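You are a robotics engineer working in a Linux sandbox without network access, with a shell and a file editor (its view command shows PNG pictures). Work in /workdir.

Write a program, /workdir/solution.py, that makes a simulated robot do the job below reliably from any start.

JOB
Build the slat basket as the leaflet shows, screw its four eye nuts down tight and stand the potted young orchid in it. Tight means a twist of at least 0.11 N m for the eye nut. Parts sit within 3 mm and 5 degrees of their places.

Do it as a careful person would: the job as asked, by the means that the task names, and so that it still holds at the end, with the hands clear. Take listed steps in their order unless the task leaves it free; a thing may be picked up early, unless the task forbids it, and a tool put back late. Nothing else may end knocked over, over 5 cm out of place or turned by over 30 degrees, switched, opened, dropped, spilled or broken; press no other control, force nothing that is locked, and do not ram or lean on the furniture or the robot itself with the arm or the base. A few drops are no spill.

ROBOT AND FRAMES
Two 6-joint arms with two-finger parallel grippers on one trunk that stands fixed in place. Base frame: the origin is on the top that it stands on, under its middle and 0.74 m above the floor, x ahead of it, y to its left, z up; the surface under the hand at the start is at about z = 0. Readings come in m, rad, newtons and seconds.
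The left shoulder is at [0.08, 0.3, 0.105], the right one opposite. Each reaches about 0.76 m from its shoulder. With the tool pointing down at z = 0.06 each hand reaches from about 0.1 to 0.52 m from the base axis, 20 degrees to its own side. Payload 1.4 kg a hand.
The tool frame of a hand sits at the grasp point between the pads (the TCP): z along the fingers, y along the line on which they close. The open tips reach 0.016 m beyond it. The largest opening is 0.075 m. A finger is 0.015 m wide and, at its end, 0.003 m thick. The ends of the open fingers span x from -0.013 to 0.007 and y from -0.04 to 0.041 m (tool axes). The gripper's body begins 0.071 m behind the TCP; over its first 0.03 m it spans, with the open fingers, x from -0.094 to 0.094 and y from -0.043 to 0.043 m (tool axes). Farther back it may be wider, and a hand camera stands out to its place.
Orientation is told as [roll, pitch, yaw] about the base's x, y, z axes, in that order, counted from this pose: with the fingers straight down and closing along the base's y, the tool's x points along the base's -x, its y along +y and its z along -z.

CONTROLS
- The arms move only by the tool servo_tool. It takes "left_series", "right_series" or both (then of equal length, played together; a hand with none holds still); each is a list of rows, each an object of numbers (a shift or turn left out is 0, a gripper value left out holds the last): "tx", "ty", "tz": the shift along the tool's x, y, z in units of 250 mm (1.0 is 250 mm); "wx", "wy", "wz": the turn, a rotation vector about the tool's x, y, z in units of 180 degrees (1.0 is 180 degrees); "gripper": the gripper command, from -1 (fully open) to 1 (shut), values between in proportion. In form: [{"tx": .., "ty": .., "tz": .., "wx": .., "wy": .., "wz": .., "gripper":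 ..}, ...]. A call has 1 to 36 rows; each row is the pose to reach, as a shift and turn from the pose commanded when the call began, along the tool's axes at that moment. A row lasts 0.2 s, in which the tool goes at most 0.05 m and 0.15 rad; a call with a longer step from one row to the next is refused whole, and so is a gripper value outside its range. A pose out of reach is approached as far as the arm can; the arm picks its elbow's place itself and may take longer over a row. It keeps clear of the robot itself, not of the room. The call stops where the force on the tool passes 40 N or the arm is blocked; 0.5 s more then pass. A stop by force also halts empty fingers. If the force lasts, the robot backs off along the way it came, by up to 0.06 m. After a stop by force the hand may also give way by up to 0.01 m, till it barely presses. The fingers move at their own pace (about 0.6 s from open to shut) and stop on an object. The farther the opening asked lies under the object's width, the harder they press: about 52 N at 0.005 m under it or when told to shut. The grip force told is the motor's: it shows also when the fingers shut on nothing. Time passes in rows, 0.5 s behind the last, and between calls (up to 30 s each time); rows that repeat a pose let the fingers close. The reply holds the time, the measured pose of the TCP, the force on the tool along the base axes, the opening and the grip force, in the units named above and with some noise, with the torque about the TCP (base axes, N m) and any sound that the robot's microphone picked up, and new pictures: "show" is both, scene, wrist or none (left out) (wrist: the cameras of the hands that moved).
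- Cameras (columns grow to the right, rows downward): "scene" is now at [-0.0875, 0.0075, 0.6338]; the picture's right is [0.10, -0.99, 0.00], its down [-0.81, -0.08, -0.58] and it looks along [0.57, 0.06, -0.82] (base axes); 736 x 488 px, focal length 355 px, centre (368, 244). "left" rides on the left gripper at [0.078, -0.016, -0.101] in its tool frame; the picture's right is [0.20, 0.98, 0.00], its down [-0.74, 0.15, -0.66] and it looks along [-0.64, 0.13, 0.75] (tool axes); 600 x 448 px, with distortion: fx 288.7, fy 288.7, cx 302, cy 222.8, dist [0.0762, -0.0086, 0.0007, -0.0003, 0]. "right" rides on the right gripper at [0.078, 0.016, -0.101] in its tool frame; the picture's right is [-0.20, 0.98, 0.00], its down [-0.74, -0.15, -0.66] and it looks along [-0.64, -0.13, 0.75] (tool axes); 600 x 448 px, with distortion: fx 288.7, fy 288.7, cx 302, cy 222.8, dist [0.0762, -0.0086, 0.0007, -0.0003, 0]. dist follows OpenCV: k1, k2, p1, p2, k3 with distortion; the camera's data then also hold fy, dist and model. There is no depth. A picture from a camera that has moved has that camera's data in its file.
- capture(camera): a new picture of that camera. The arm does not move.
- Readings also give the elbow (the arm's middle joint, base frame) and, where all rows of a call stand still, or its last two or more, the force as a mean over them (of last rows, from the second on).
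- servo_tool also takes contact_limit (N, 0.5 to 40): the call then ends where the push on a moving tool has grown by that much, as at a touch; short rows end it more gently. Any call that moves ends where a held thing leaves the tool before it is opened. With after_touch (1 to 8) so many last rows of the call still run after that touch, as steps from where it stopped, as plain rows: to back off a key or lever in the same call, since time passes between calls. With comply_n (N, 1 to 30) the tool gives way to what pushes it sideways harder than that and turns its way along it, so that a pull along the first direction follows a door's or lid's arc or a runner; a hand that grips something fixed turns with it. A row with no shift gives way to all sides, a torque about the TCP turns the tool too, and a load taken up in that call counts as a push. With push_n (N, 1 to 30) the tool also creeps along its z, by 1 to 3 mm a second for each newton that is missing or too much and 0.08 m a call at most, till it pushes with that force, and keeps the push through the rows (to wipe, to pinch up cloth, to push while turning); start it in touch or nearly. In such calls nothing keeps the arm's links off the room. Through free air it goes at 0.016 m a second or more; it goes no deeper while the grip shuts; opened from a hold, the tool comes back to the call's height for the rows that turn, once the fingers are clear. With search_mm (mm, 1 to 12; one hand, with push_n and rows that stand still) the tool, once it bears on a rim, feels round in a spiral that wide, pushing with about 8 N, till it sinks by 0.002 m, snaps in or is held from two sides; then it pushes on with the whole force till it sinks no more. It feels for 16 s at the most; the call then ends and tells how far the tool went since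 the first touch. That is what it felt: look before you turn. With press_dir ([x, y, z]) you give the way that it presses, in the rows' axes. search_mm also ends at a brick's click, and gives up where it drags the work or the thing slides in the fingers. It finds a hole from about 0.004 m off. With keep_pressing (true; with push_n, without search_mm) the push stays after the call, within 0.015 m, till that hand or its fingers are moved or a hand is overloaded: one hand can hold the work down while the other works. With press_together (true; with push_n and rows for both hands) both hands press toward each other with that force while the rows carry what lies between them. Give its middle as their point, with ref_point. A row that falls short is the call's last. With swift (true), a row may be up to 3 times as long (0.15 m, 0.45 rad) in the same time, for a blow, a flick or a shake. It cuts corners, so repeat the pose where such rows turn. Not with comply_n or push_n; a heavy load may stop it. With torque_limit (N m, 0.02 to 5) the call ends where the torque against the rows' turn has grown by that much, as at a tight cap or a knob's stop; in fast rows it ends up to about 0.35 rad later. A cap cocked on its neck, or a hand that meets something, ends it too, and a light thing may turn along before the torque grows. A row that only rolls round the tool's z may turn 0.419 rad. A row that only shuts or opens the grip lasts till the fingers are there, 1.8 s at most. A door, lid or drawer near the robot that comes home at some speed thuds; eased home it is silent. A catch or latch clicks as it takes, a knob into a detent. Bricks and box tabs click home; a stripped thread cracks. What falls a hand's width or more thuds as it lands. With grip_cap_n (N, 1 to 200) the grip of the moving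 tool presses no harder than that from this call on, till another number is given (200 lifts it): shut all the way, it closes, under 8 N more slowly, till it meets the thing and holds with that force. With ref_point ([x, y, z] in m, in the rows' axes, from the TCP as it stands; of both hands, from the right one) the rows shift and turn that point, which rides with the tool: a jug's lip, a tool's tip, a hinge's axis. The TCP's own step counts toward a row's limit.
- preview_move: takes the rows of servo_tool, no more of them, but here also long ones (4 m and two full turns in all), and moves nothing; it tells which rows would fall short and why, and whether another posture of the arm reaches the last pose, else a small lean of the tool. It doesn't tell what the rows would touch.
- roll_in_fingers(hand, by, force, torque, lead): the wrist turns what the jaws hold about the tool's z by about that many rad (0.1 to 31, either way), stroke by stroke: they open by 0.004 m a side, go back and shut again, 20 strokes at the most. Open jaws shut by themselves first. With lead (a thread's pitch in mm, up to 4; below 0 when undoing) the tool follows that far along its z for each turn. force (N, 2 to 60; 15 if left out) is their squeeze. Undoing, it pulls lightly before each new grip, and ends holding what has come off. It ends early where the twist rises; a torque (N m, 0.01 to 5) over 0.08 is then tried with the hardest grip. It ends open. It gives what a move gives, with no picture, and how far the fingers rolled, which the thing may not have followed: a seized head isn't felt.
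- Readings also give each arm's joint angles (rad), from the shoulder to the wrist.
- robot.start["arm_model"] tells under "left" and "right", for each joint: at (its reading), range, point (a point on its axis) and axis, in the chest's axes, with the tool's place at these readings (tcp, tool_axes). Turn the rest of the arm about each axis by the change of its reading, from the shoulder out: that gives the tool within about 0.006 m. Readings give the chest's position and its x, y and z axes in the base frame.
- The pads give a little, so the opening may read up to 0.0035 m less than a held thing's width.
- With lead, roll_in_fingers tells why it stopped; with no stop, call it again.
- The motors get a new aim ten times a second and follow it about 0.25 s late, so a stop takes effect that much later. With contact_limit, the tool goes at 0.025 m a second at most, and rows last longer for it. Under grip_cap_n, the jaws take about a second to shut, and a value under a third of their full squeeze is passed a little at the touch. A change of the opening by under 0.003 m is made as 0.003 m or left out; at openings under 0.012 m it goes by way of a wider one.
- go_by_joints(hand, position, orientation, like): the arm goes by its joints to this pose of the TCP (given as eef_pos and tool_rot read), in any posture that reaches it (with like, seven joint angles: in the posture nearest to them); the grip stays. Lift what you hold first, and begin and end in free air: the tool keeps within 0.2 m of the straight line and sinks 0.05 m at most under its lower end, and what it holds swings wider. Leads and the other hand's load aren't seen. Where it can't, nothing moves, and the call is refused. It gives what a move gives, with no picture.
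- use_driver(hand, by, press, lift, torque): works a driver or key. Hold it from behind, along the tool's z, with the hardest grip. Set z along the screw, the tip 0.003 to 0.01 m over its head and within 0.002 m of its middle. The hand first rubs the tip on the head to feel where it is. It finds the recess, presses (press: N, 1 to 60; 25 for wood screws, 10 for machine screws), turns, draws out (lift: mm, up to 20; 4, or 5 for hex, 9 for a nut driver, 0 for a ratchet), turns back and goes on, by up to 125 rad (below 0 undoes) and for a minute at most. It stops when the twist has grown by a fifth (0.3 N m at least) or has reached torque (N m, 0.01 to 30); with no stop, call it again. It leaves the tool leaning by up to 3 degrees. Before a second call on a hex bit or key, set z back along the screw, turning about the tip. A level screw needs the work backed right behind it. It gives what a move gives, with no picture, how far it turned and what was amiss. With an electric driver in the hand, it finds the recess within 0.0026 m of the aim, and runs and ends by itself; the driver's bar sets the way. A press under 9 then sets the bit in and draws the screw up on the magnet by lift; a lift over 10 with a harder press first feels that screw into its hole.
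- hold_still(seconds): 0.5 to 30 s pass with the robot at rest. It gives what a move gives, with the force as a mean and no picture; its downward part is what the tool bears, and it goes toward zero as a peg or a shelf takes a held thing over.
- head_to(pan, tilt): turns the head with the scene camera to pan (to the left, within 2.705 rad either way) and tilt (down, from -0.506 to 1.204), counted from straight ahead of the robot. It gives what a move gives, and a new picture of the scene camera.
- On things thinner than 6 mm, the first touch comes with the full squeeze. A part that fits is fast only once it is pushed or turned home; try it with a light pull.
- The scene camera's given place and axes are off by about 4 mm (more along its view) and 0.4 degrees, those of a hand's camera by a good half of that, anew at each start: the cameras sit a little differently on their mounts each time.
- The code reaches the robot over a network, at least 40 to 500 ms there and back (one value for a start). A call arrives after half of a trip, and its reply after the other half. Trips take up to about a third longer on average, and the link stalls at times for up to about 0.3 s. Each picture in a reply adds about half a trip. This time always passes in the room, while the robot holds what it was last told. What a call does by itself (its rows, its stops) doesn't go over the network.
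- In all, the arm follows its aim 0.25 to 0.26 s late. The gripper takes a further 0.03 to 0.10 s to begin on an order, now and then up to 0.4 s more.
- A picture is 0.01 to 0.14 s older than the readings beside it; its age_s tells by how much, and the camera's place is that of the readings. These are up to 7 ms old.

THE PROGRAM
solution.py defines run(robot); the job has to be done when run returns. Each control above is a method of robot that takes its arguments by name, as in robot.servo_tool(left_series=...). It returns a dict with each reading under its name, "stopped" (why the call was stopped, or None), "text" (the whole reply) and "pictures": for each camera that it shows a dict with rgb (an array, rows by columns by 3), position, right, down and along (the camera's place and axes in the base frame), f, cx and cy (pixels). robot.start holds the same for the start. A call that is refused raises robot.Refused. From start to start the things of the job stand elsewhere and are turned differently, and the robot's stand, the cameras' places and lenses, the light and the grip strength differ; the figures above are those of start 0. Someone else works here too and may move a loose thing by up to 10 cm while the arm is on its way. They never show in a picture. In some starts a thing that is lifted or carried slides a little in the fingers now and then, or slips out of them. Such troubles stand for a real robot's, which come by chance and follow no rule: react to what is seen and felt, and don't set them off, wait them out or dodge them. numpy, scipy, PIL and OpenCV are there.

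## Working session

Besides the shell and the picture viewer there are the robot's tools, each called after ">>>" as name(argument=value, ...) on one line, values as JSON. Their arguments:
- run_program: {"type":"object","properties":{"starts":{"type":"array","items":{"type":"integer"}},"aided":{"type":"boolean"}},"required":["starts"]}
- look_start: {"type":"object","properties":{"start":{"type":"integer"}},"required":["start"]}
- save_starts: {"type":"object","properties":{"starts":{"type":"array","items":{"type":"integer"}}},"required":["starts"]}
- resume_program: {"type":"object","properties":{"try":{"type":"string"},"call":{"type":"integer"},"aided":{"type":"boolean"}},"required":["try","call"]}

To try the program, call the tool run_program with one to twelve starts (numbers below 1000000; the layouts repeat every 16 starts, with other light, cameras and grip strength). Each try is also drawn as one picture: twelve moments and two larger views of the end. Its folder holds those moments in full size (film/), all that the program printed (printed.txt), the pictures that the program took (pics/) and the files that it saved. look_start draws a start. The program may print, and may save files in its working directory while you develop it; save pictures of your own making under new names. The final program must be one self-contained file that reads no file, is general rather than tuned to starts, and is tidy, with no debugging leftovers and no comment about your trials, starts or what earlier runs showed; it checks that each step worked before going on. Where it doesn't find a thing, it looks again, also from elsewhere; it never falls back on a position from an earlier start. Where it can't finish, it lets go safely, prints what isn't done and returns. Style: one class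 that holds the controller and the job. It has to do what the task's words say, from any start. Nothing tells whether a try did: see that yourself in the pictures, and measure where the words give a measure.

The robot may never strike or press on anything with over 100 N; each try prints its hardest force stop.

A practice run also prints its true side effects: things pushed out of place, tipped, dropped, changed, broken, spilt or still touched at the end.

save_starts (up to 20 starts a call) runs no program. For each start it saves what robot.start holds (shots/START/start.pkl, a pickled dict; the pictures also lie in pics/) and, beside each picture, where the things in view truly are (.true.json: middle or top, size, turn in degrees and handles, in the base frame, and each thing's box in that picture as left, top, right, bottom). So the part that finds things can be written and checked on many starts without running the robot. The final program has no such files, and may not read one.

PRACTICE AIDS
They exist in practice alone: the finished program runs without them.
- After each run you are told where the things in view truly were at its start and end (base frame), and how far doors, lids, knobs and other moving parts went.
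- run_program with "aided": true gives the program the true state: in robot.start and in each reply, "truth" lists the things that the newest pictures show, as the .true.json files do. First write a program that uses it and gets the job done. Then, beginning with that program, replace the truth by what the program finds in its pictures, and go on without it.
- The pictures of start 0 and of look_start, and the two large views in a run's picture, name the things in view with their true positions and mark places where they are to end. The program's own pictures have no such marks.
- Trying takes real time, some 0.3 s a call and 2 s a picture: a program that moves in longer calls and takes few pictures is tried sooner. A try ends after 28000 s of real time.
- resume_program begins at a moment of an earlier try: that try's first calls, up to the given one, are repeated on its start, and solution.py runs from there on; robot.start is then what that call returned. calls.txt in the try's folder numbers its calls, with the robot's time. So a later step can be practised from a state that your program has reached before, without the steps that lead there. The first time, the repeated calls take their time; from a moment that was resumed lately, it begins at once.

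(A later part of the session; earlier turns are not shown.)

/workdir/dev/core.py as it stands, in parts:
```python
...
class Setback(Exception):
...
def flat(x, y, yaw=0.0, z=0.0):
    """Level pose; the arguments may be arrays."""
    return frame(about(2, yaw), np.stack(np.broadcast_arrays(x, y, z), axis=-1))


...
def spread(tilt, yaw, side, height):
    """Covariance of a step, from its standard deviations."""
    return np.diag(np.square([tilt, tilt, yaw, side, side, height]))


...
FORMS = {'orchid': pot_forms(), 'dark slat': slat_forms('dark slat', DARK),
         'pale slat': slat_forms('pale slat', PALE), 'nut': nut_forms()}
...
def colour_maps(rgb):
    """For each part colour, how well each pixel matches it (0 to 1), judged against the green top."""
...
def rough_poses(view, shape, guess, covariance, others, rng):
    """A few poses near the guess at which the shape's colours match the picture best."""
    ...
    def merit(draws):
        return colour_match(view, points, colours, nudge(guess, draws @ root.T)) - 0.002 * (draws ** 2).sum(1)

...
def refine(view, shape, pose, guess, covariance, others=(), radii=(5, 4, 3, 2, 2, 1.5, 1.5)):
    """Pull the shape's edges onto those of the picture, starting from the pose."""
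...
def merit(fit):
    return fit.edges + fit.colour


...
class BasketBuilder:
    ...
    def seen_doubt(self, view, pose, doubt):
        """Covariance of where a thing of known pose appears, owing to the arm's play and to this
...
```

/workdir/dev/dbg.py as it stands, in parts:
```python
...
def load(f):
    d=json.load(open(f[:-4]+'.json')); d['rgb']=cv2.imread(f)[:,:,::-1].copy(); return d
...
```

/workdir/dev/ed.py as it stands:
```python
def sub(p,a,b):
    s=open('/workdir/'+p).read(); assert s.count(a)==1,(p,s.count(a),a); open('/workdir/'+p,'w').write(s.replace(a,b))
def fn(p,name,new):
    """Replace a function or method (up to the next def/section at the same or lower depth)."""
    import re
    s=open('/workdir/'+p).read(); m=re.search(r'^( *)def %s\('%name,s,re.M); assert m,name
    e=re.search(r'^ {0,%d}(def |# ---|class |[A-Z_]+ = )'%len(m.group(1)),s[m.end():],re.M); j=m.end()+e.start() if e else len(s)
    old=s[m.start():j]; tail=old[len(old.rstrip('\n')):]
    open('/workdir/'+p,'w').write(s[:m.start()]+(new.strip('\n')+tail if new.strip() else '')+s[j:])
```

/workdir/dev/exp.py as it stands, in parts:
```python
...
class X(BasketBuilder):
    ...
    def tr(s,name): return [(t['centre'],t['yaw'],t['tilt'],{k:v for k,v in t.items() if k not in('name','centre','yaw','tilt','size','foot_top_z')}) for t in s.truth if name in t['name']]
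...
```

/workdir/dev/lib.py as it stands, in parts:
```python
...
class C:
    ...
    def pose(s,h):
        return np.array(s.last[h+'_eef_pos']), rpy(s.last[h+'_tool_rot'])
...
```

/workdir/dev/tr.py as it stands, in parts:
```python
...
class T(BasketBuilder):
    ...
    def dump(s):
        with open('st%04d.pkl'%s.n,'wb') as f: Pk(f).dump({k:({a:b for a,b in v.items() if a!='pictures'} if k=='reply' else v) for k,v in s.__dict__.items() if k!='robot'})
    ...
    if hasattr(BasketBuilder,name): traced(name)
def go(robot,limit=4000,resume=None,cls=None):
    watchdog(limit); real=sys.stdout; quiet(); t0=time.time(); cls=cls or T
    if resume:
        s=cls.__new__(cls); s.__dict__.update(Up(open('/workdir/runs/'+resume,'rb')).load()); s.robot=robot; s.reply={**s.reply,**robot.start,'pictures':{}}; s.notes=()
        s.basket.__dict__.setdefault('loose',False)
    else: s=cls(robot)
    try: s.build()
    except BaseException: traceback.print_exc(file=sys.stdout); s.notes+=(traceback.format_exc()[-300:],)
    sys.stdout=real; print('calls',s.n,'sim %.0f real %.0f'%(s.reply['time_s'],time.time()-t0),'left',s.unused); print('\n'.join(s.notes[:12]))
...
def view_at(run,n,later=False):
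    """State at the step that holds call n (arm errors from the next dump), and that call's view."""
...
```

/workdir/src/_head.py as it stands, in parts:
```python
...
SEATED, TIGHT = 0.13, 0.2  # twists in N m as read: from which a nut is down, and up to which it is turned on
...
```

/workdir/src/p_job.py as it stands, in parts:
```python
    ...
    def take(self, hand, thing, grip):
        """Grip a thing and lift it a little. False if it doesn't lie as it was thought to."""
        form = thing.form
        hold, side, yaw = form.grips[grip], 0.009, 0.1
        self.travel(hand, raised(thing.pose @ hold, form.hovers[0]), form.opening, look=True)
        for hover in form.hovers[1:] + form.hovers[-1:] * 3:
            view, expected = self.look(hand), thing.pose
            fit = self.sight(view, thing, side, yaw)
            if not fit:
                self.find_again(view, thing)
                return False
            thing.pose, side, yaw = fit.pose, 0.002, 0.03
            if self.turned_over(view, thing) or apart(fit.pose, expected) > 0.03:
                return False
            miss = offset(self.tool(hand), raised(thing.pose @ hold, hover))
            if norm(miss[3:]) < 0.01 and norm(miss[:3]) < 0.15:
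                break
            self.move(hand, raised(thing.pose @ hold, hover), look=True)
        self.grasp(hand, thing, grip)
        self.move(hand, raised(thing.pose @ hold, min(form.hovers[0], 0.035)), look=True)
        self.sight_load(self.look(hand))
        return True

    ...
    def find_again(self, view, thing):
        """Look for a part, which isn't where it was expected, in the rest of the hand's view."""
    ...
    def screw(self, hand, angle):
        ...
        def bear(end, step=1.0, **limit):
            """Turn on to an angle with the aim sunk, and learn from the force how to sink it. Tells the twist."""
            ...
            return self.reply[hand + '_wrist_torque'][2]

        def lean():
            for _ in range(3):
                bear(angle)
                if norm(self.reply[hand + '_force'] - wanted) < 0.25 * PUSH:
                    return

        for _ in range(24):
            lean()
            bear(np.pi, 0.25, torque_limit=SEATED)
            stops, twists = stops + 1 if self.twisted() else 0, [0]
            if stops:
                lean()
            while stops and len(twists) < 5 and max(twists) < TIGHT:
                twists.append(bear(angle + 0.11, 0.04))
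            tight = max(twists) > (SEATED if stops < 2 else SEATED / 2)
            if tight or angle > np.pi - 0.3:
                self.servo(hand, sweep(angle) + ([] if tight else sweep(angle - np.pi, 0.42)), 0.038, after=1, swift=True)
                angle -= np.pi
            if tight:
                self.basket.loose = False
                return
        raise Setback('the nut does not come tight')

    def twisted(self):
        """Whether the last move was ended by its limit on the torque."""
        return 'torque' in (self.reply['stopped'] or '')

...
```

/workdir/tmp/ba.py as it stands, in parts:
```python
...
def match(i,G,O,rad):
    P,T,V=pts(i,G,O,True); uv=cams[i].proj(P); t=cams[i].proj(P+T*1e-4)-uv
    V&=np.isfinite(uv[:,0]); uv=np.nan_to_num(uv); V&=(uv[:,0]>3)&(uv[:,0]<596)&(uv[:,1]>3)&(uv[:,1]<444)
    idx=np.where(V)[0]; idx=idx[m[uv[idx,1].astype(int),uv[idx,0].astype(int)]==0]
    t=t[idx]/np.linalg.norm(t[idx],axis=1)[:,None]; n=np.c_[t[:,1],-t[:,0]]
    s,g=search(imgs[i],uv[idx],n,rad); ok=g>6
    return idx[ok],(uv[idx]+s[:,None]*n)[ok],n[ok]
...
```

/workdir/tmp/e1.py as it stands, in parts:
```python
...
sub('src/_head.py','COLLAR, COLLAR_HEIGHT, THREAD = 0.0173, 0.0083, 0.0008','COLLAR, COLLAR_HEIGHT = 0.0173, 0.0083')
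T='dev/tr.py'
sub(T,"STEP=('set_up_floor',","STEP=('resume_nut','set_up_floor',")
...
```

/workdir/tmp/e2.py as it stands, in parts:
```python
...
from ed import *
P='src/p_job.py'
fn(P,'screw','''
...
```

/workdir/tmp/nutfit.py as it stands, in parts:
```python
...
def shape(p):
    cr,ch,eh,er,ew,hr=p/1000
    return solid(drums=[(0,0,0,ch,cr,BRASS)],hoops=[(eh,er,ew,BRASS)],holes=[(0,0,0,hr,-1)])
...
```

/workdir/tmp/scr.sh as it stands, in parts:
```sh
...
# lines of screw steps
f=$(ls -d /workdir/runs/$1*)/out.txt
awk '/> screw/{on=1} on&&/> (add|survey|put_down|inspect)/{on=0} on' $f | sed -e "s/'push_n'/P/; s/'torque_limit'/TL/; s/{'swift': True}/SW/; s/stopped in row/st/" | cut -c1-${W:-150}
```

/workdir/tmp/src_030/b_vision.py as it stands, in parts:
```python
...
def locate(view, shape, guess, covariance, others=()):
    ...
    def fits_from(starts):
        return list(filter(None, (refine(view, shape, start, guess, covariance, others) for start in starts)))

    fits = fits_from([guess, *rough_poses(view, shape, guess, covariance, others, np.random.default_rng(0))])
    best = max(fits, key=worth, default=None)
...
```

View /workdir/tmp/o.png

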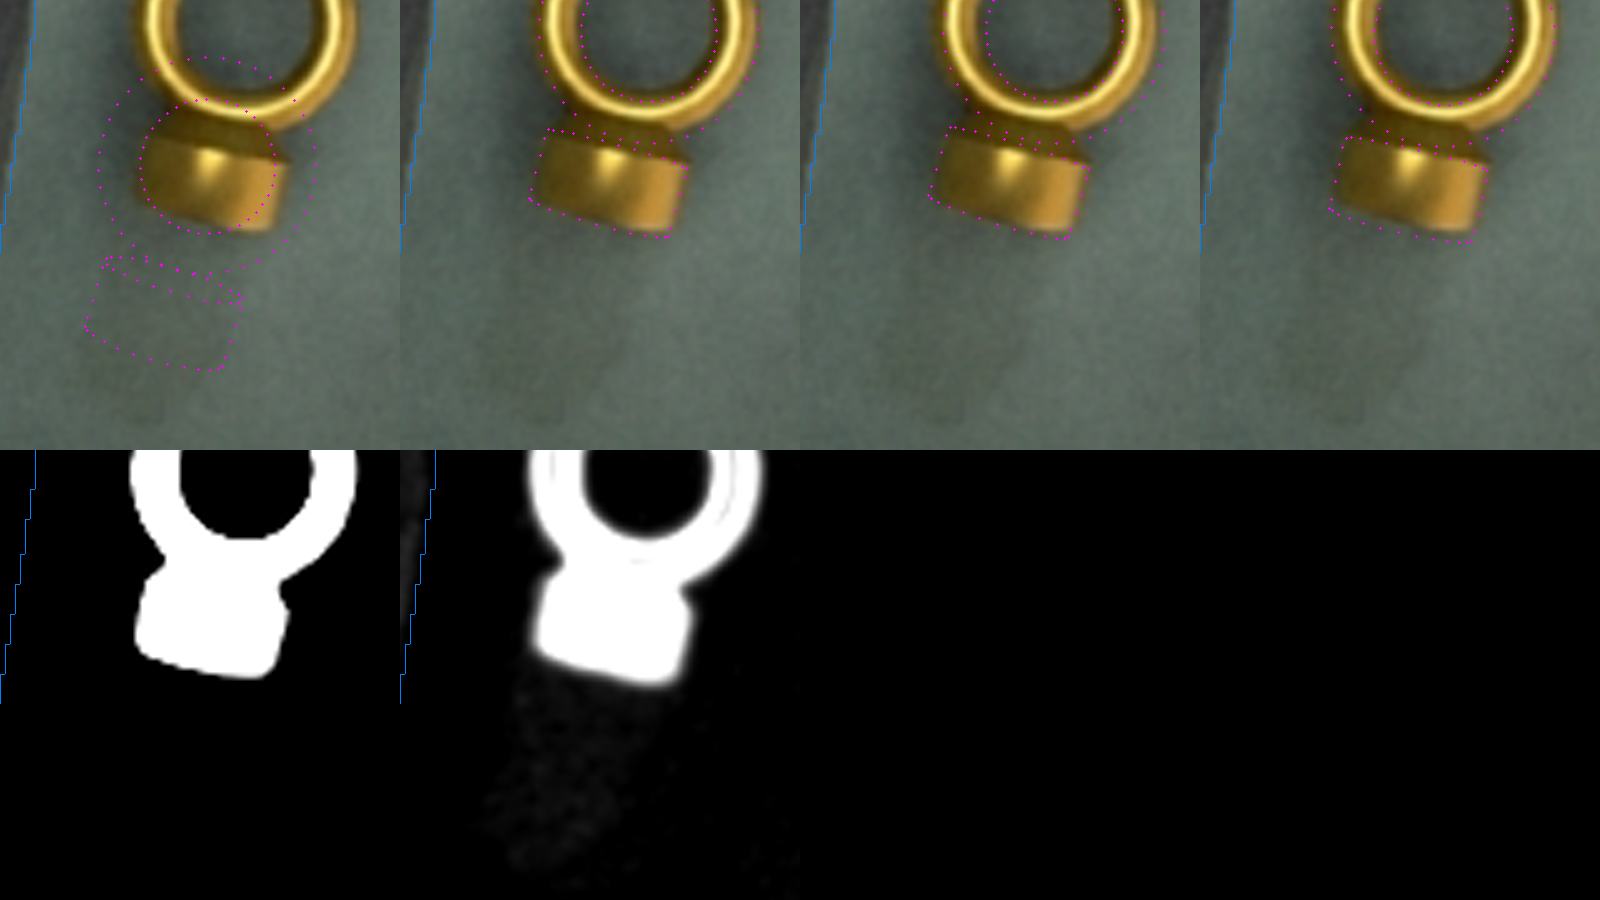

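```bash
cd /workdir; cat > tmp/nutset.py <<'E'
import sys,re,glob; sys.path.insert(0,'dev')
from tr import *
out=[]
for d in sorted(glob.glob('runs/028*')+glob.glob('runs/030*')+glob.glob('runs/032*')):
    run=os.path.basename(d); seen=0
    for l in open(d+'/out.txt'):
        m=re.match(r' *(\d+) .*sight nut (n\d+ .*?\(([-\d.]+),([-\d.]+),([-\d.]+) y([-\d]+) t(\d+)\)|None)',l)
        if not m: continue
        n=int(m.group(1))
        if m.group(2)=='None':
            if run.startswith('032') and n in(331,334,340): P=flat(.198,.197,np.radians(-152),0)@FORMS['nut'][1].rest; P[:2,3]=(.198,.197); f=1
            else: continue
        else:
            x,y,z,yw,t=[float(m.group(k)) for k in range(3,8)]; f=int(t>40); P=flat(0,0,np.radians(yw))@FORMS['nut'][f].rest; P[:2,3]=(x/1000,y/1000)
        try: s,v=view_at(run,n)
        except Exception as e: print('skip',run,n,repr(e)[:50]); continue
        doubt=s.seen_doubt(v,P,s.arms[v.hand].doubt)+spread(0.003,0.1,0.009,0.001)
        v.rgb=v.rgb.astype(np.uint8); del v.tones,v.colours
        out.append((run,n,f,P,doubt,v))
pickle.dump(out,open('tmp/nutset.pkl','wb')); print(len(out))
E
python3 tmp/nutset.py; cat > tmp/t3.py <<'E'
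import sys; sys.path.insert(0,'dev')
from dbg import *
S=pickle.load(open('tmp/nutset.pkl','rb')); shape=FORMS['nut'][0].shape
def variants(rgb):
    t=cv2.GaussianBlur(16*np.sqrt(rgb),(0,0),0.7); logs=np.log(cv2.GaussianBlur(rgb,(0,0),0.7)+6)
    y=logs[...,1]-logs[...,2]; r=logs[...,0]-logs[...,1]
    top=(r<np.percentile(r,25))&(logs[...,1]>3.3); y=y-np.median(y[top])
    yield t
    yield np.dstack([0.25*t,100*np.clip(y,-.1,.7)]).astype(np.float32)
    yield np.dstack([0.1*t,100*np.clip(y,-.1,.7)]).astype(np.float32)
    yield np.dstack([0.25*t,100*np.clip(y,-.1,1.0)]).astype(np.float32)
    yield np.dstack([t[...,2],t[...,2]*0, 60*np.clip(y,-.1,.7)]).astype(np.float32)
    yield np.dstack([t[...,2],t[...,2]*0]).astype(np.float32)*1.7
R=[]
for run,n,f,P,doubt,v in S:
    v.rgb=v.rgb.astype(np.float32); v.colours=colour_maps(v.rgb); row=[]
    starts=[P,*rough_poses(v,shape,P,doubt,(),np.random.default_rng(0))]
    for t in variants(v.rgb):
        v.tones=t; fs=[x for x in (refine(v,shape,st,P,doubt) for st in starts) if x]
        b=max(fs,key=lambda x:merit(x)-.002*x.surprise); row.append((b.edges,b.colour,1000*(b.pose[2,3]-P[2,3])))
    R.append(row); print(run[-11:],n,f,' | '.join('%.2f %5.1f'%(a,c) for a,b,c in row))
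R=np.array(R); print(R.mean(0).round(2).T); print(R.std(0).round(2).T); print(R.min(0).round(2).T)
E
python3 tmp/t3.py
```

```text
36
028_start19 19 1 0.68   0.4 | 0.62  -1.1 | 0.57  -1.4 | 0.61  -1.1 | 0.60   0.4 | 0.60   0.4
028_start19 170 0 0.79   0.2 | 0.61  -0.4 | 0.56  -0.0 | 0.64  -1.1 | 0.74  -0.4 | 0.72   0.3
030_start18 277 1 0.64   1.2 | 0.47  -0.3 | 0.43  -0.4 | 0.57  -0.9 | 0.53  -0.5 | 0.56   0.1
030_start18 287 0 0.83   0.7 | 0.66   0.1 | 0.50   1.0 | 0.72  -0.6 | 0.78   0.2 | 0.76   0.3
030_start18 353 1 0.73   1.7 | 0.55   1.0 | 0.57   0.7 | 0.61   1.6 | 0.76   2.5 | 0.76   2.6
030_start18 363 0 0.78   1.3 | 0.60   0.5 | 0.54  -0.1 | 0.65  -1.2 | 0.66   0.3 | 0.73   0.9
030_start19 169 1 0.74   5.2 | 0.64   4.6 | 0.56   3.7 | 0.64   4.6 | 0.69   5.4 | 0.67   5.6
030_start19 170 1 0.64   5.4 | 0.62   5.6 | 0.55   4.2 | 0.58   5.3 | 0.58   6.1 | 0.59   6.2
030_start19 181 1 0.84  -1.7 | 0.78  -2.8 | 0.74  -3.1 | 0.76  -3.1 | 0.78  -2.1 | 0.78  -1.3
030_start19 190 1 0.70  -4.9 | 0.70  -4.5 | 0.65  -5.0 | 0.66  -4.1 | 0.72  -5.2 | 0.74  -4.2
030_start19 199 0 0.80  -0.5 | 0.60  -0.4 | 0.50  -0.3 | 0.55  -0.7 | 0.69  -1.2 | 0.68  -0.8
030_start19 238 1 0.69   2.7 | 0.71   2.2 | 0.63   2.1 | 0.77   1.5 | 0.73   1.4 | 0.73   0.4
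030_start19 247 1 0.84  -3.7 | 0.80  -4.2 | 0.79  -4.2 | 0.76  -4.0 | 0.79  -3.8 | 0.74  -3.1
030_start19 256 0 0.79  -0.7 | 0.60  -0.9 | 0.55  -0.9 | 0.51  -1.1 | 0.73  -1.7 | 0.76  -1.0
030_start20 186 1 0.63   4.0 | 0.61   4.1 | 0.55   2.1 | 0.59   3.1 | 0.50   3.5 | 0.53   3.8
030_start20 196 0 0.79   0.7 | 0.65  -0.8 | 0.61   0.3 | 0.58  -0.1 | 0.74   0.8 | 0.76   1.1
030_start20 253 1 0.84  -1.3 | 0.81  -1.2 | 0.80  -1.3 | 0.78  -1.9 | 0.83  -1.3 | 0.84  -1.5
030_start20 254 1 0.87  -0.8 | 0.83  -0.8 | 0.80  -1.1 | 0.80  -1.4 | 0.79  -0.7 | 0.62  -2.1
030_start20 255 1 0.88  -0.5 | 0.76  -0.9 | 0.77  -1.1 | 0.76  -1.8 | 0.76  -0.7 | 0.61  -2.8
030_start20 266 0 0.81   0.5 | 0.55   0.2 | 0.51  -0.0 | 0.51  -0.1 | 0.63   0.0 | 0.58   0.5
030_start21 165 1 0.84  -2.9 | 0.84  -3.3 | 0.84  -3.4 | 0.79  -3.3 | 0.89  -3.0 | 0.85  -2.7
030_start21 175 0 0.80  -0.5 | 0.56  -0.2 | 0.50  -0.3 | 0.56  -0.1 | 0.63  -1.0 | 0.69  -0.6
030_start21 243 1 0.80  -0.7 | 0.78  -2.5 | 0.67  -2.6 | 0.69  -2.9 | 0.78  -1.4 | 0.64  -0.9
030_start21 244 1 0.72  -1.3 | 0.67  -2.5 | 0.55  -2.5 | 0.65  -3.3 | 0.66  -1.6 | 0.61  -0.3
030_start21 245 1 0.77  -1.5 | 0.63  -2.5 | 0.57  -2.6 | 0.68  -3.2 | 0.69  -1.6 | 0.71  -0.8
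030_start21 255 1 0.62  -2.6 | 0.84  -3.2 | 0.84  -3.0 | 0.80  -3.4 | 0.84  -2.9 | 0.78  -2.6
030_start21 265 0 0.73  -0.1 | 0.59  -1.5 | 0.52  -1.3 | 0.54  -0.5 | 0.63  -0.3 | 0.62   0.4
030_start21 278 0 0.80   0.4 | 0.53   0.2 | 0.42  -0.0 | 0.56  -0.3 | 0.66  -1.1 | 0.68  -0.6
032_start20 197 0 0.84   0.8 | 0.64  -0.5 | 0.61  -0.5 | 0.59  -0.0 | 0.73   0.3 | 0.77   0.8
032_start20 257 1 0.88  -0.5 | 0.72  -2.3 | 0.69  -2.4 | 0.82  -2.1 | 0.79  -1.3 | 0.69  -3.4
032_start20 258 1 0.85  -0.7 | 0.71  -1.6 | 0.70  -2.0 | 0.83  -1.4 | 0.77  -0.8 | 0.64  -2.8
032_start20 268 0 0.77   0.9 | 0.61   0.1 | 0.50   0.3 | 0.54   0.4 | 0.65   0.6 | 0.65   1.2
032_start20 331 1 0.40  -1.6 | 0.76  -1.6 | 0.75  -1.9 | 0.82  -2.1 | 0.76  -1.4 | 0.81  -0.7
032_start20 334 1 0.41  -2.4 | 0.82  -1.3 | 0.81  -1.4 | 0.86  -1.8 | 0.76  -0.9 | 0.65  -1.1
032_start20 340 1 0.43  -1.9 | 0.78  -1.3 | 0.76  -1.3 | 0.83  -1.7 | 0.77  -0.9 | 0.76  -0.7
032_start20 344 1 0.72  -1.4 | 0.79  -1.7 | 0.73  -1.8 | 0.82  -2.1 | 0.77  -1.6 | 0.68  -1.8
[[ 0.74  0.68  0.63  0.68  0.72  0.69]
 [ 0.95  0.95  0.95  0.95  0.96  0.95]
 [-0.16 -0.72 -0.87 -0.97 -0.45 -0.32]]
[[0.12 0.1  0.12 0.11 0.08 0.08]
 [0.04 0.04 0.04 0.03 0.03 0.04]
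 [2.15 2.16 1.95 2.11 2.17 2.22]]
[[ 0.4   0.47  0.42  0.51  0.5   0.53]
 [ 0.81  0.81  0.82  0.82  0.82  0.81]
 [-4.89 -4.54 -5.01 -4.12 -5.17 -4.17]]
```

```bash
cd /workdir; python3 - <<'E'
s=open('tmp/t3.py').read()
a=s.index('    yield t\n'); b=s.index('R=[]')
s=s[:a]+'''    for w in ((1,1,1),(.6,.6,1.6),(.35,.35,1.7),(.2,.5,1.7),(0,0,1.7)): yield t*np.float32(w)
    yield np.minimum(t,np.float32(1.15)*np.median(t[top],axis=0))*np.float32((1,1,1.5))
    yield np.minimum(t,np.float32((1.35,1.15,1.15))*np.median(t[top],axis=0))*np.float32((1,1,1.5))
'''+s[b:].replace("; print(run[-11:],n,f,' | '.join('%.2f %5.1f'%(a,c) for a,b,c in row))","")+"print(R[-4:,:,0]); print(R[:,:,0].max(1).min(), np.maximum(R[:,0,0],R[:,4,0]).min())"
open('tmp/t3.py','w').write(s)
E
python3 tmp/t3.py
```

```text
[[ 0.74  0.74  0.71  0.7   0.69  0.75  0.75]
 [ 0.95  0.96  0.95  0.95  0.95  0.95  0.95]
 [-0.16 -0.13 -0.31 -0.34 -0.32 -0.05 -0.14]]
[[0.12 0.1  0.08 0.08 0.08 0.11 0.13]
 [0.04 0.03 0.04 0.04 0.04 0.04 0.04]
 [2.15 2.23 2.22 2.25 2.22 2.12 2.16]]
[[ 0.4   0.53  0.53  0.55  0.53  0.5   0.46]
 [ 0.81  0.81  0.81  0.81  0.81  0.81  0.81]
 [-4.89 -4.62 -4.21 -4.21 -4.17 -4.79 -4.85]]
[[0.4035 0.9123 0.8596 0.8596 0.807  0.7982 0.4561]
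 [0.4123 0.9474 0.614  0.6404 0.6491 0.5088 0.4912]
 [0.4298 0.5789 0.6491 0.6491 0.7632 0.5    0.4649]
 [0.7193 0.886  0.7193 0.693  0.6754 0.7544 0.7807]]
0.6302521008403361 0.6302521008403361
```

```bash
cd /workdir; cat > tmp/e3.py <<'E'
import sys; sys.path.insert(0,'dev')
from ed import *
P='src/p_job.py'
sub('src/b_vision.py','''        return list(filter(None, (refine(view, shape, start, guess, covariance, others) for start in starts)))

''','''        return list(filter(None, (refine(each, shape, start, guess, covariance, others) for start in starts for each in views)))

    views = [view]
    if shape.beads:  # the glint on a brass ring hardly shows in blue
        views.append(SimpleNamespace(**{**vars(view), 'tones': view.tones * np.float32([0.35, 0.35, 1.7])}))
''')
sub(P,'''            if not fit:
                self.find_again(view, thing)''','''            if not fit:
                self.arms[hand].shunned.append(thing.pose @ hold)
                self.find_again(view, thing)''')
sub(P,'''            stops, twists = stops + 1 if self.twisted() else 0, [0]
            if stops:
                lean()
            while stops and len(twists) < 5 and max(twists) < TIGHT:
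                twists.append(bear(angle + 0.11, 0.04))
            tight = max(twists) > (SEATED if stops < 2 else SEATED / 2)
''','''            stops = stops + 1 if self.twisted() else 0
            tight = stops > 0 and wring() > SEATED / stops
''')
sub(P,'''        for _ in range(24):
            lean()
''','''        def wring():
            """Turn on in small steps. Tells the twist that is reached, as a mean of two readings."""
            lean()
            twists = [bear(angle + 0.11, 0.04)]
            while len(twists) < 2 or len(twists) < 4 and np.mean(twists[-2:]) < TIGHT:
                twists.append(bear(angle + 0.11, 0.04))
            return np.mean(sorted(twists)[-2:])

        for _ in range(24):
            lean()
''')
sub('dev/tr.py',"def go(robot,limit=4000,resume=None,cls=None):","def go(robot,limit=4000,resume=None,cls=None,hack=None):")
sub('dev/tr.py',"    else: s=cls(robot)\n","    else: s=cls(robot)\n    if hack: hack(s)\n")
E
python3 tmp/e3.py && python3 dev/build.py && cat > solution.py <<'E'
import sys; sys.path.insert(0,'/workdir/dev')
def run(robot):
    from tr import go
    def hack(s):
        ns=s.next_step
        s.__class__.next_step=lambda s:(s.add,'orchid') if s.unused['orchid'] else None
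    go(robot,300,'030_start20/st0194.pkl',hack=hack)
E
```

```text
(no output)
```

>>> resume_program(try="030_start20", call=194, aided=true)

```text
start 20: the program ran to its end; ended at 567 s after 26 calls; force stops 0; side effects: none; picture: runs/033_start20/film.png
truly, at the start (base frame, m): slat basket floor middle [0.385, 0.14, 0.049], turned -80.0 degrees; dark slat middle [0.334, 0.369, 0.008], turned -86.0 degrees; dark slat middle [0.375, 0.247, 0.008], turned 175.0 degrees; pale slat middle [0.209, 0.03, 0.008], turned 128.0 degrees; pale slat middle [0.111, -0.115, 0.008], turned 139.0 degrees; dark slat middle [0.456, 0.383, 0.008], turned -86.0 degrees; dark slat middle [0.503, 0.334, 0.008], turned 100.0 degrees; pale slat middle [0.443, -0.227, 0.008], turned 113.0 degrees; pale slat middle [0.449, 0.006, 0.008], turned -24.0 degrees; potted young orchid middle [0.328, -0.227, 0.06], turned -163.0 degrees; eye nut middle [0.225, 0.135, 0.006], turned -138.0 degrees; eye nut middle [0.147, 0.135, 0.006], turned -66.0 degrees; eye nut middle [0.192, 0.217, 0.006], turned -152.0 degrees; blue mister middle [0.401, 0.562, 0.042], turned -90.0 degrees; slat basket leaflet middle [0.644, 0.15, 0.133], turned -90.0 degrees; blue mister middle [0.453, 0.562, 0.042], turned -90.0 degrees
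truly, at the end (base frame, m): slat basket floor middle [0.2, 0.003, 0.049], turned -89.0 degrees; dark slat middle [0.2, -0.048, 0.038], turned -179.0 degrees; dark slat middle [0.199, 0.055, 0.038], turned -180.0 degrees; pale slat middle [0.252, 0.005, 0.053], turned 90.0 degrees; pale slat middle [0.252, 0.004, 0.083], turned 91.0 degrees; dark slat middle [0.201, -0.049, 0.068], turned -179.0 degrees; dark slat middle [0.2, 0.056, 0.068], turned -179.0 degrees; pale slat middle [0.148, 0.002, 0.083], turned 91.0 degrees; pale slat middle [0.149, 0.004, 0.053], turned -89.0 degrees; potted young orchid middle [0.2, 0.002, 0.09], turned -87.0 degrees; eye nut middle [0.225, 0.135, 0.006], turned -138.0 degrees; eye nut middle [0.244, 0.463, 0.006], turned -159.0 degrees; eye nut middle [0.341, 0.082, 0.018], turned -144.0 degrees; eye nut middle [0.192, 0.217, 0.006], turned -152.0 degrees
calls 220 sim 567 real 88 left {'orchid': 0, 'dark slat': 0, 'pale slat': 0, 'nut': 4}
197 take: the orchid is not where it was seen
200 take: the orchid is not where it was seen
```

```bash
cd /workdir; ls; wc -l src/*.py; tmp/lg 033 195 220
```

```text
dev
old_src
pics
runs
shots
solution.py
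src
start0
tmp
   61 src/_head.py
  237 src/a_geometry.py
  150 src/a_kit.py
  314 src/b_vision.py
  191 src/m_arm.py
  171 src/n_world.py
  175 src/o_plan.py
  364 src/p_job.py
 1663 total
 196  485.0  > find_basket view
 196  485.0  < find_basket (197.8,4.9,0.0 y90 t0) cpu 1.4
 196  485.0  parts ['orchid(326.6,-227.7,0.0 y-0 t0)1.70', 'nut~(249.9,448.5,10.1 y-160 t77)1.94', 'nut~(234.2,123.0,10.1 y-140 t77)1.93', 'nut~(200.1,204.2,10.1 y-150 t77)1.91', 'nut(336.1,79.1,0.0 y-143 t0)1.
 196  485.0 > add orchid
 196  485.0  > choose_grip [orchid(326.6,-227.7,0.0 y-0 t0)]
 196  485.0  < choose_grip [right orchid(326.6,-227.7,0.0 y-0 t0) 3] cpu 0.2
 196  485.0  > take right orchid(326.6,-227.7,0.0 y-0 t0) 3
 197  495.0   sight orchid None moved [0. 0. 0.] TRUE d(-1.4,-0.7) z60.0 yaw-163 tilt0
 197  495.0   parts ['nut~(249.9,448.5,10.1 y-160 t77)1.94', 'nut~(234.2,123.0,10.1 y-140 t77)1.93', 'nut~(200.1,204.2,10.1 y-150 t77)1.91', 'nut(336.1,79.1,0.0 y-143 t0)1.91'] missing [1, 0, 0, 0]
 197  495.0   !! Setback the orchid is not where it was seen
 197  495.0 > survey
 199  501.0  > find_basket view
 199  501.0  < find_basket (197.7,4.9,0.0 y90 t0) cpu 0.7
 199  501.0  parts ['nut~(249.9,448.5,10.1 y-160 t77)1.94', 'nut~(234.2,123.0,10.1 y-140 t77)1.93', 'nut~(200.1,204.2,10.1 y-150 t77)1.91', 'nut(336.1,79.1,0.0 y-143 t0)1.91', 'orchid(326.6,-227.7,0.0 y-0 t0)1.
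 199  501.0 > add orchid
 199  501.0  > choose_grip [orchid(326.6,-227.7,0.0 y-0 t0)]
 199  501.0  < choose_grip [right orchid(326.6,-227.7,0.0 y-0 t0) 7] cpu 0.1
 199  501.0  > take right orchid(326.6,-227.7,0.0 y-0 t0) 7
 200  510.6   sight orchid None moved [0. 0. 0.] TRUE d(-1.4,-0.7) z60.0 yaw-163 tilt0
 200  510.6   parts ['nut~(249.9,448.5,10.1 y-160 t77)1.94', 'nut~(234.2,123.0,10.1 y-140 t77)1.93', 'nut~(200.1,204.2,10.1 y-150 t77)1.91', 'nut(336.1,79.1,0.0 y-143 t0)1.91'] missing [1, 0, 0, 0]
 200  510.6   !! Setback the orchid is not where it was seen
 200  510.6 > survey
 202  518.0  > find_basket view
 202  518.0  < find_basket (197.8,4.9,0.0 y90 t0) cpu 0.8
 202  518.0  parts ['nut~(249.9,448.5,10.1 y-160 t77)1.94', 'nut~(234.2,123.0,10.1 y-140 t77)1.93', 'nut~(200.1,204.2,10.1 y-150 t77)1.91', 'nut(336.1,79.1,0.0 y-143 t0)1.91', 'orchid(326.6,-227.7,0.0 y0 t0)1.7
 202  518.0 > add orchid
 202  518.0  > choose_grip [orchid(326.6,-227.7,0.0 y0 t0)]
 202  518.0  < choose_grip [right orchid(326.6,-227.7,0.0 y0 t0) 47] cpu 0.2
 202  518.0  > take right orchid(326.6,-227.7,0.0 y0 t0) 47
 203  527.0   sight orchid n50 e0.58 c0.79 s2.3(328.6,-233.2,-1.3 y0 t0) moved [ 2.  -5.6 -1.3] TRUE d(0.6,-6.2) z60.0 yaw-163 tilt0
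 204  529.1   sight orchid n82 e0.77 c0.83 s2.7(327.7,-233.6,-1.1 y0 t1) moved [-0.9 -0.3  0.2] TRUE d(-0.3,-6.6) z60.0 yaw-163 tilt0
 204  529.1   > grasp right orchid(327.7,-233.6,-1.1 y0 t1) 47
 205  530.9    > lower right (324.4,-232.1,66.2 y165 t28) 0 0.1200 8
 206  532.3    < lower -0.0007 cpu 0.0
 208  536.3   sight_load True [ 0.1  1.3 -0. ] [ 1.  -0.3 -0.7]
 208  536.3  < take True cpu 1.5
 208  536.3  > choose_way right orchid
 208  536.3  < choose_way [None (0.0,0.0,30.0 y-15 t0)] cpu 0.0
 208  536.3  > stand_orchid right None (0.0,0.0,30.0 y-15 t0)
 209  540.2   > compare right 0.0060
 209  540.2    sight_load True [-0.3  1.2  0. ] [0.2 0.  1.5]
 209  540.2    sight floor n187 e0.82 c0.84 s2.9(199.9,-0.4,1.4 y90 t0) moved [ 2.1 -5.3  1.4] TRUE d(-0.1,-3.4) z49.0 yaw-89 tilt0
 209  540.2   < compare [(199.9,-0.4,1.4 y90 t0) (4.1,3.2,130.3 y-15 t2)] cpu 1.6
 210  543.1   > compare right 0.0020
 210  543.1    sight_load True [ 0.1  0.1 -0. ] [-0.1 -0.1  0.4]
 210  543.1    sight floor n201 e0.83 c0.84 s2.3(199.9,-0.7,1.5 y90 t0) moved [ 0.1 -0.3  1.5] TRUE d(-0.1,-3.7) z49.0 yaw-89 tilt0
 210  543.1   < compare [(199.9,-0.7,1.5 y90 t0) (-1.7,2.6,127.4 y-15 t1)] cpu 1.6
 211  546.1   > compare right 0.0020
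 211  546.1    sight_load True [ 0.  -0.3  0. ] [-0.1  0.  -0.3]
 211  546.1    sight floor n203 e0.82 c0.84 s2.7(200.0,-0.7,1.6 y90 t0) moved [0.1 0.1 1.6] TRUE d(0.0,-3.7) z49.0 yaw-89 tilt0
 211  546.1   < compare [(200.0,-0.7,1.6 y90 t0) (-2.0,2.6,128.1 y-15 t1)] cpu 1.8
 213  551.3   > compare right
 213  551.3    sight_load True [ 1.1 -4.6 -0. ] [-2.7 -0.2 -3.5]
 213  551.3    sight floor n313 e0.63 c0.84 s5.8(198.8,0.2,1.1 y91 t1) moved [-1.2  0.8  1.1] TRUE d(-1.2,-2.8) z49.0 yaw-89 tilt0
 213  551.3   < compare [(198.8,0.2,1.1 y91 t1) (-3.5,0.9,46.5 y-16 t4)] cpu 2.4
 215  556.1   > lower right (197.8,-2.4,94.5 y-119 t26) 0.0050 0.0400 3
 217  558.5   < lower 0.0037 cpu 0.0
 219  561.5   sight orchid None moved [0. 0. 0.] TRUE d(-1.3,-2.1) z90.0 yaw-87 tilt0
 219  561.5   sight floor None moved [0. 0. 0.] TRUE d(-1.2,-2.8) z49.0 yaw-89 tilt0
```

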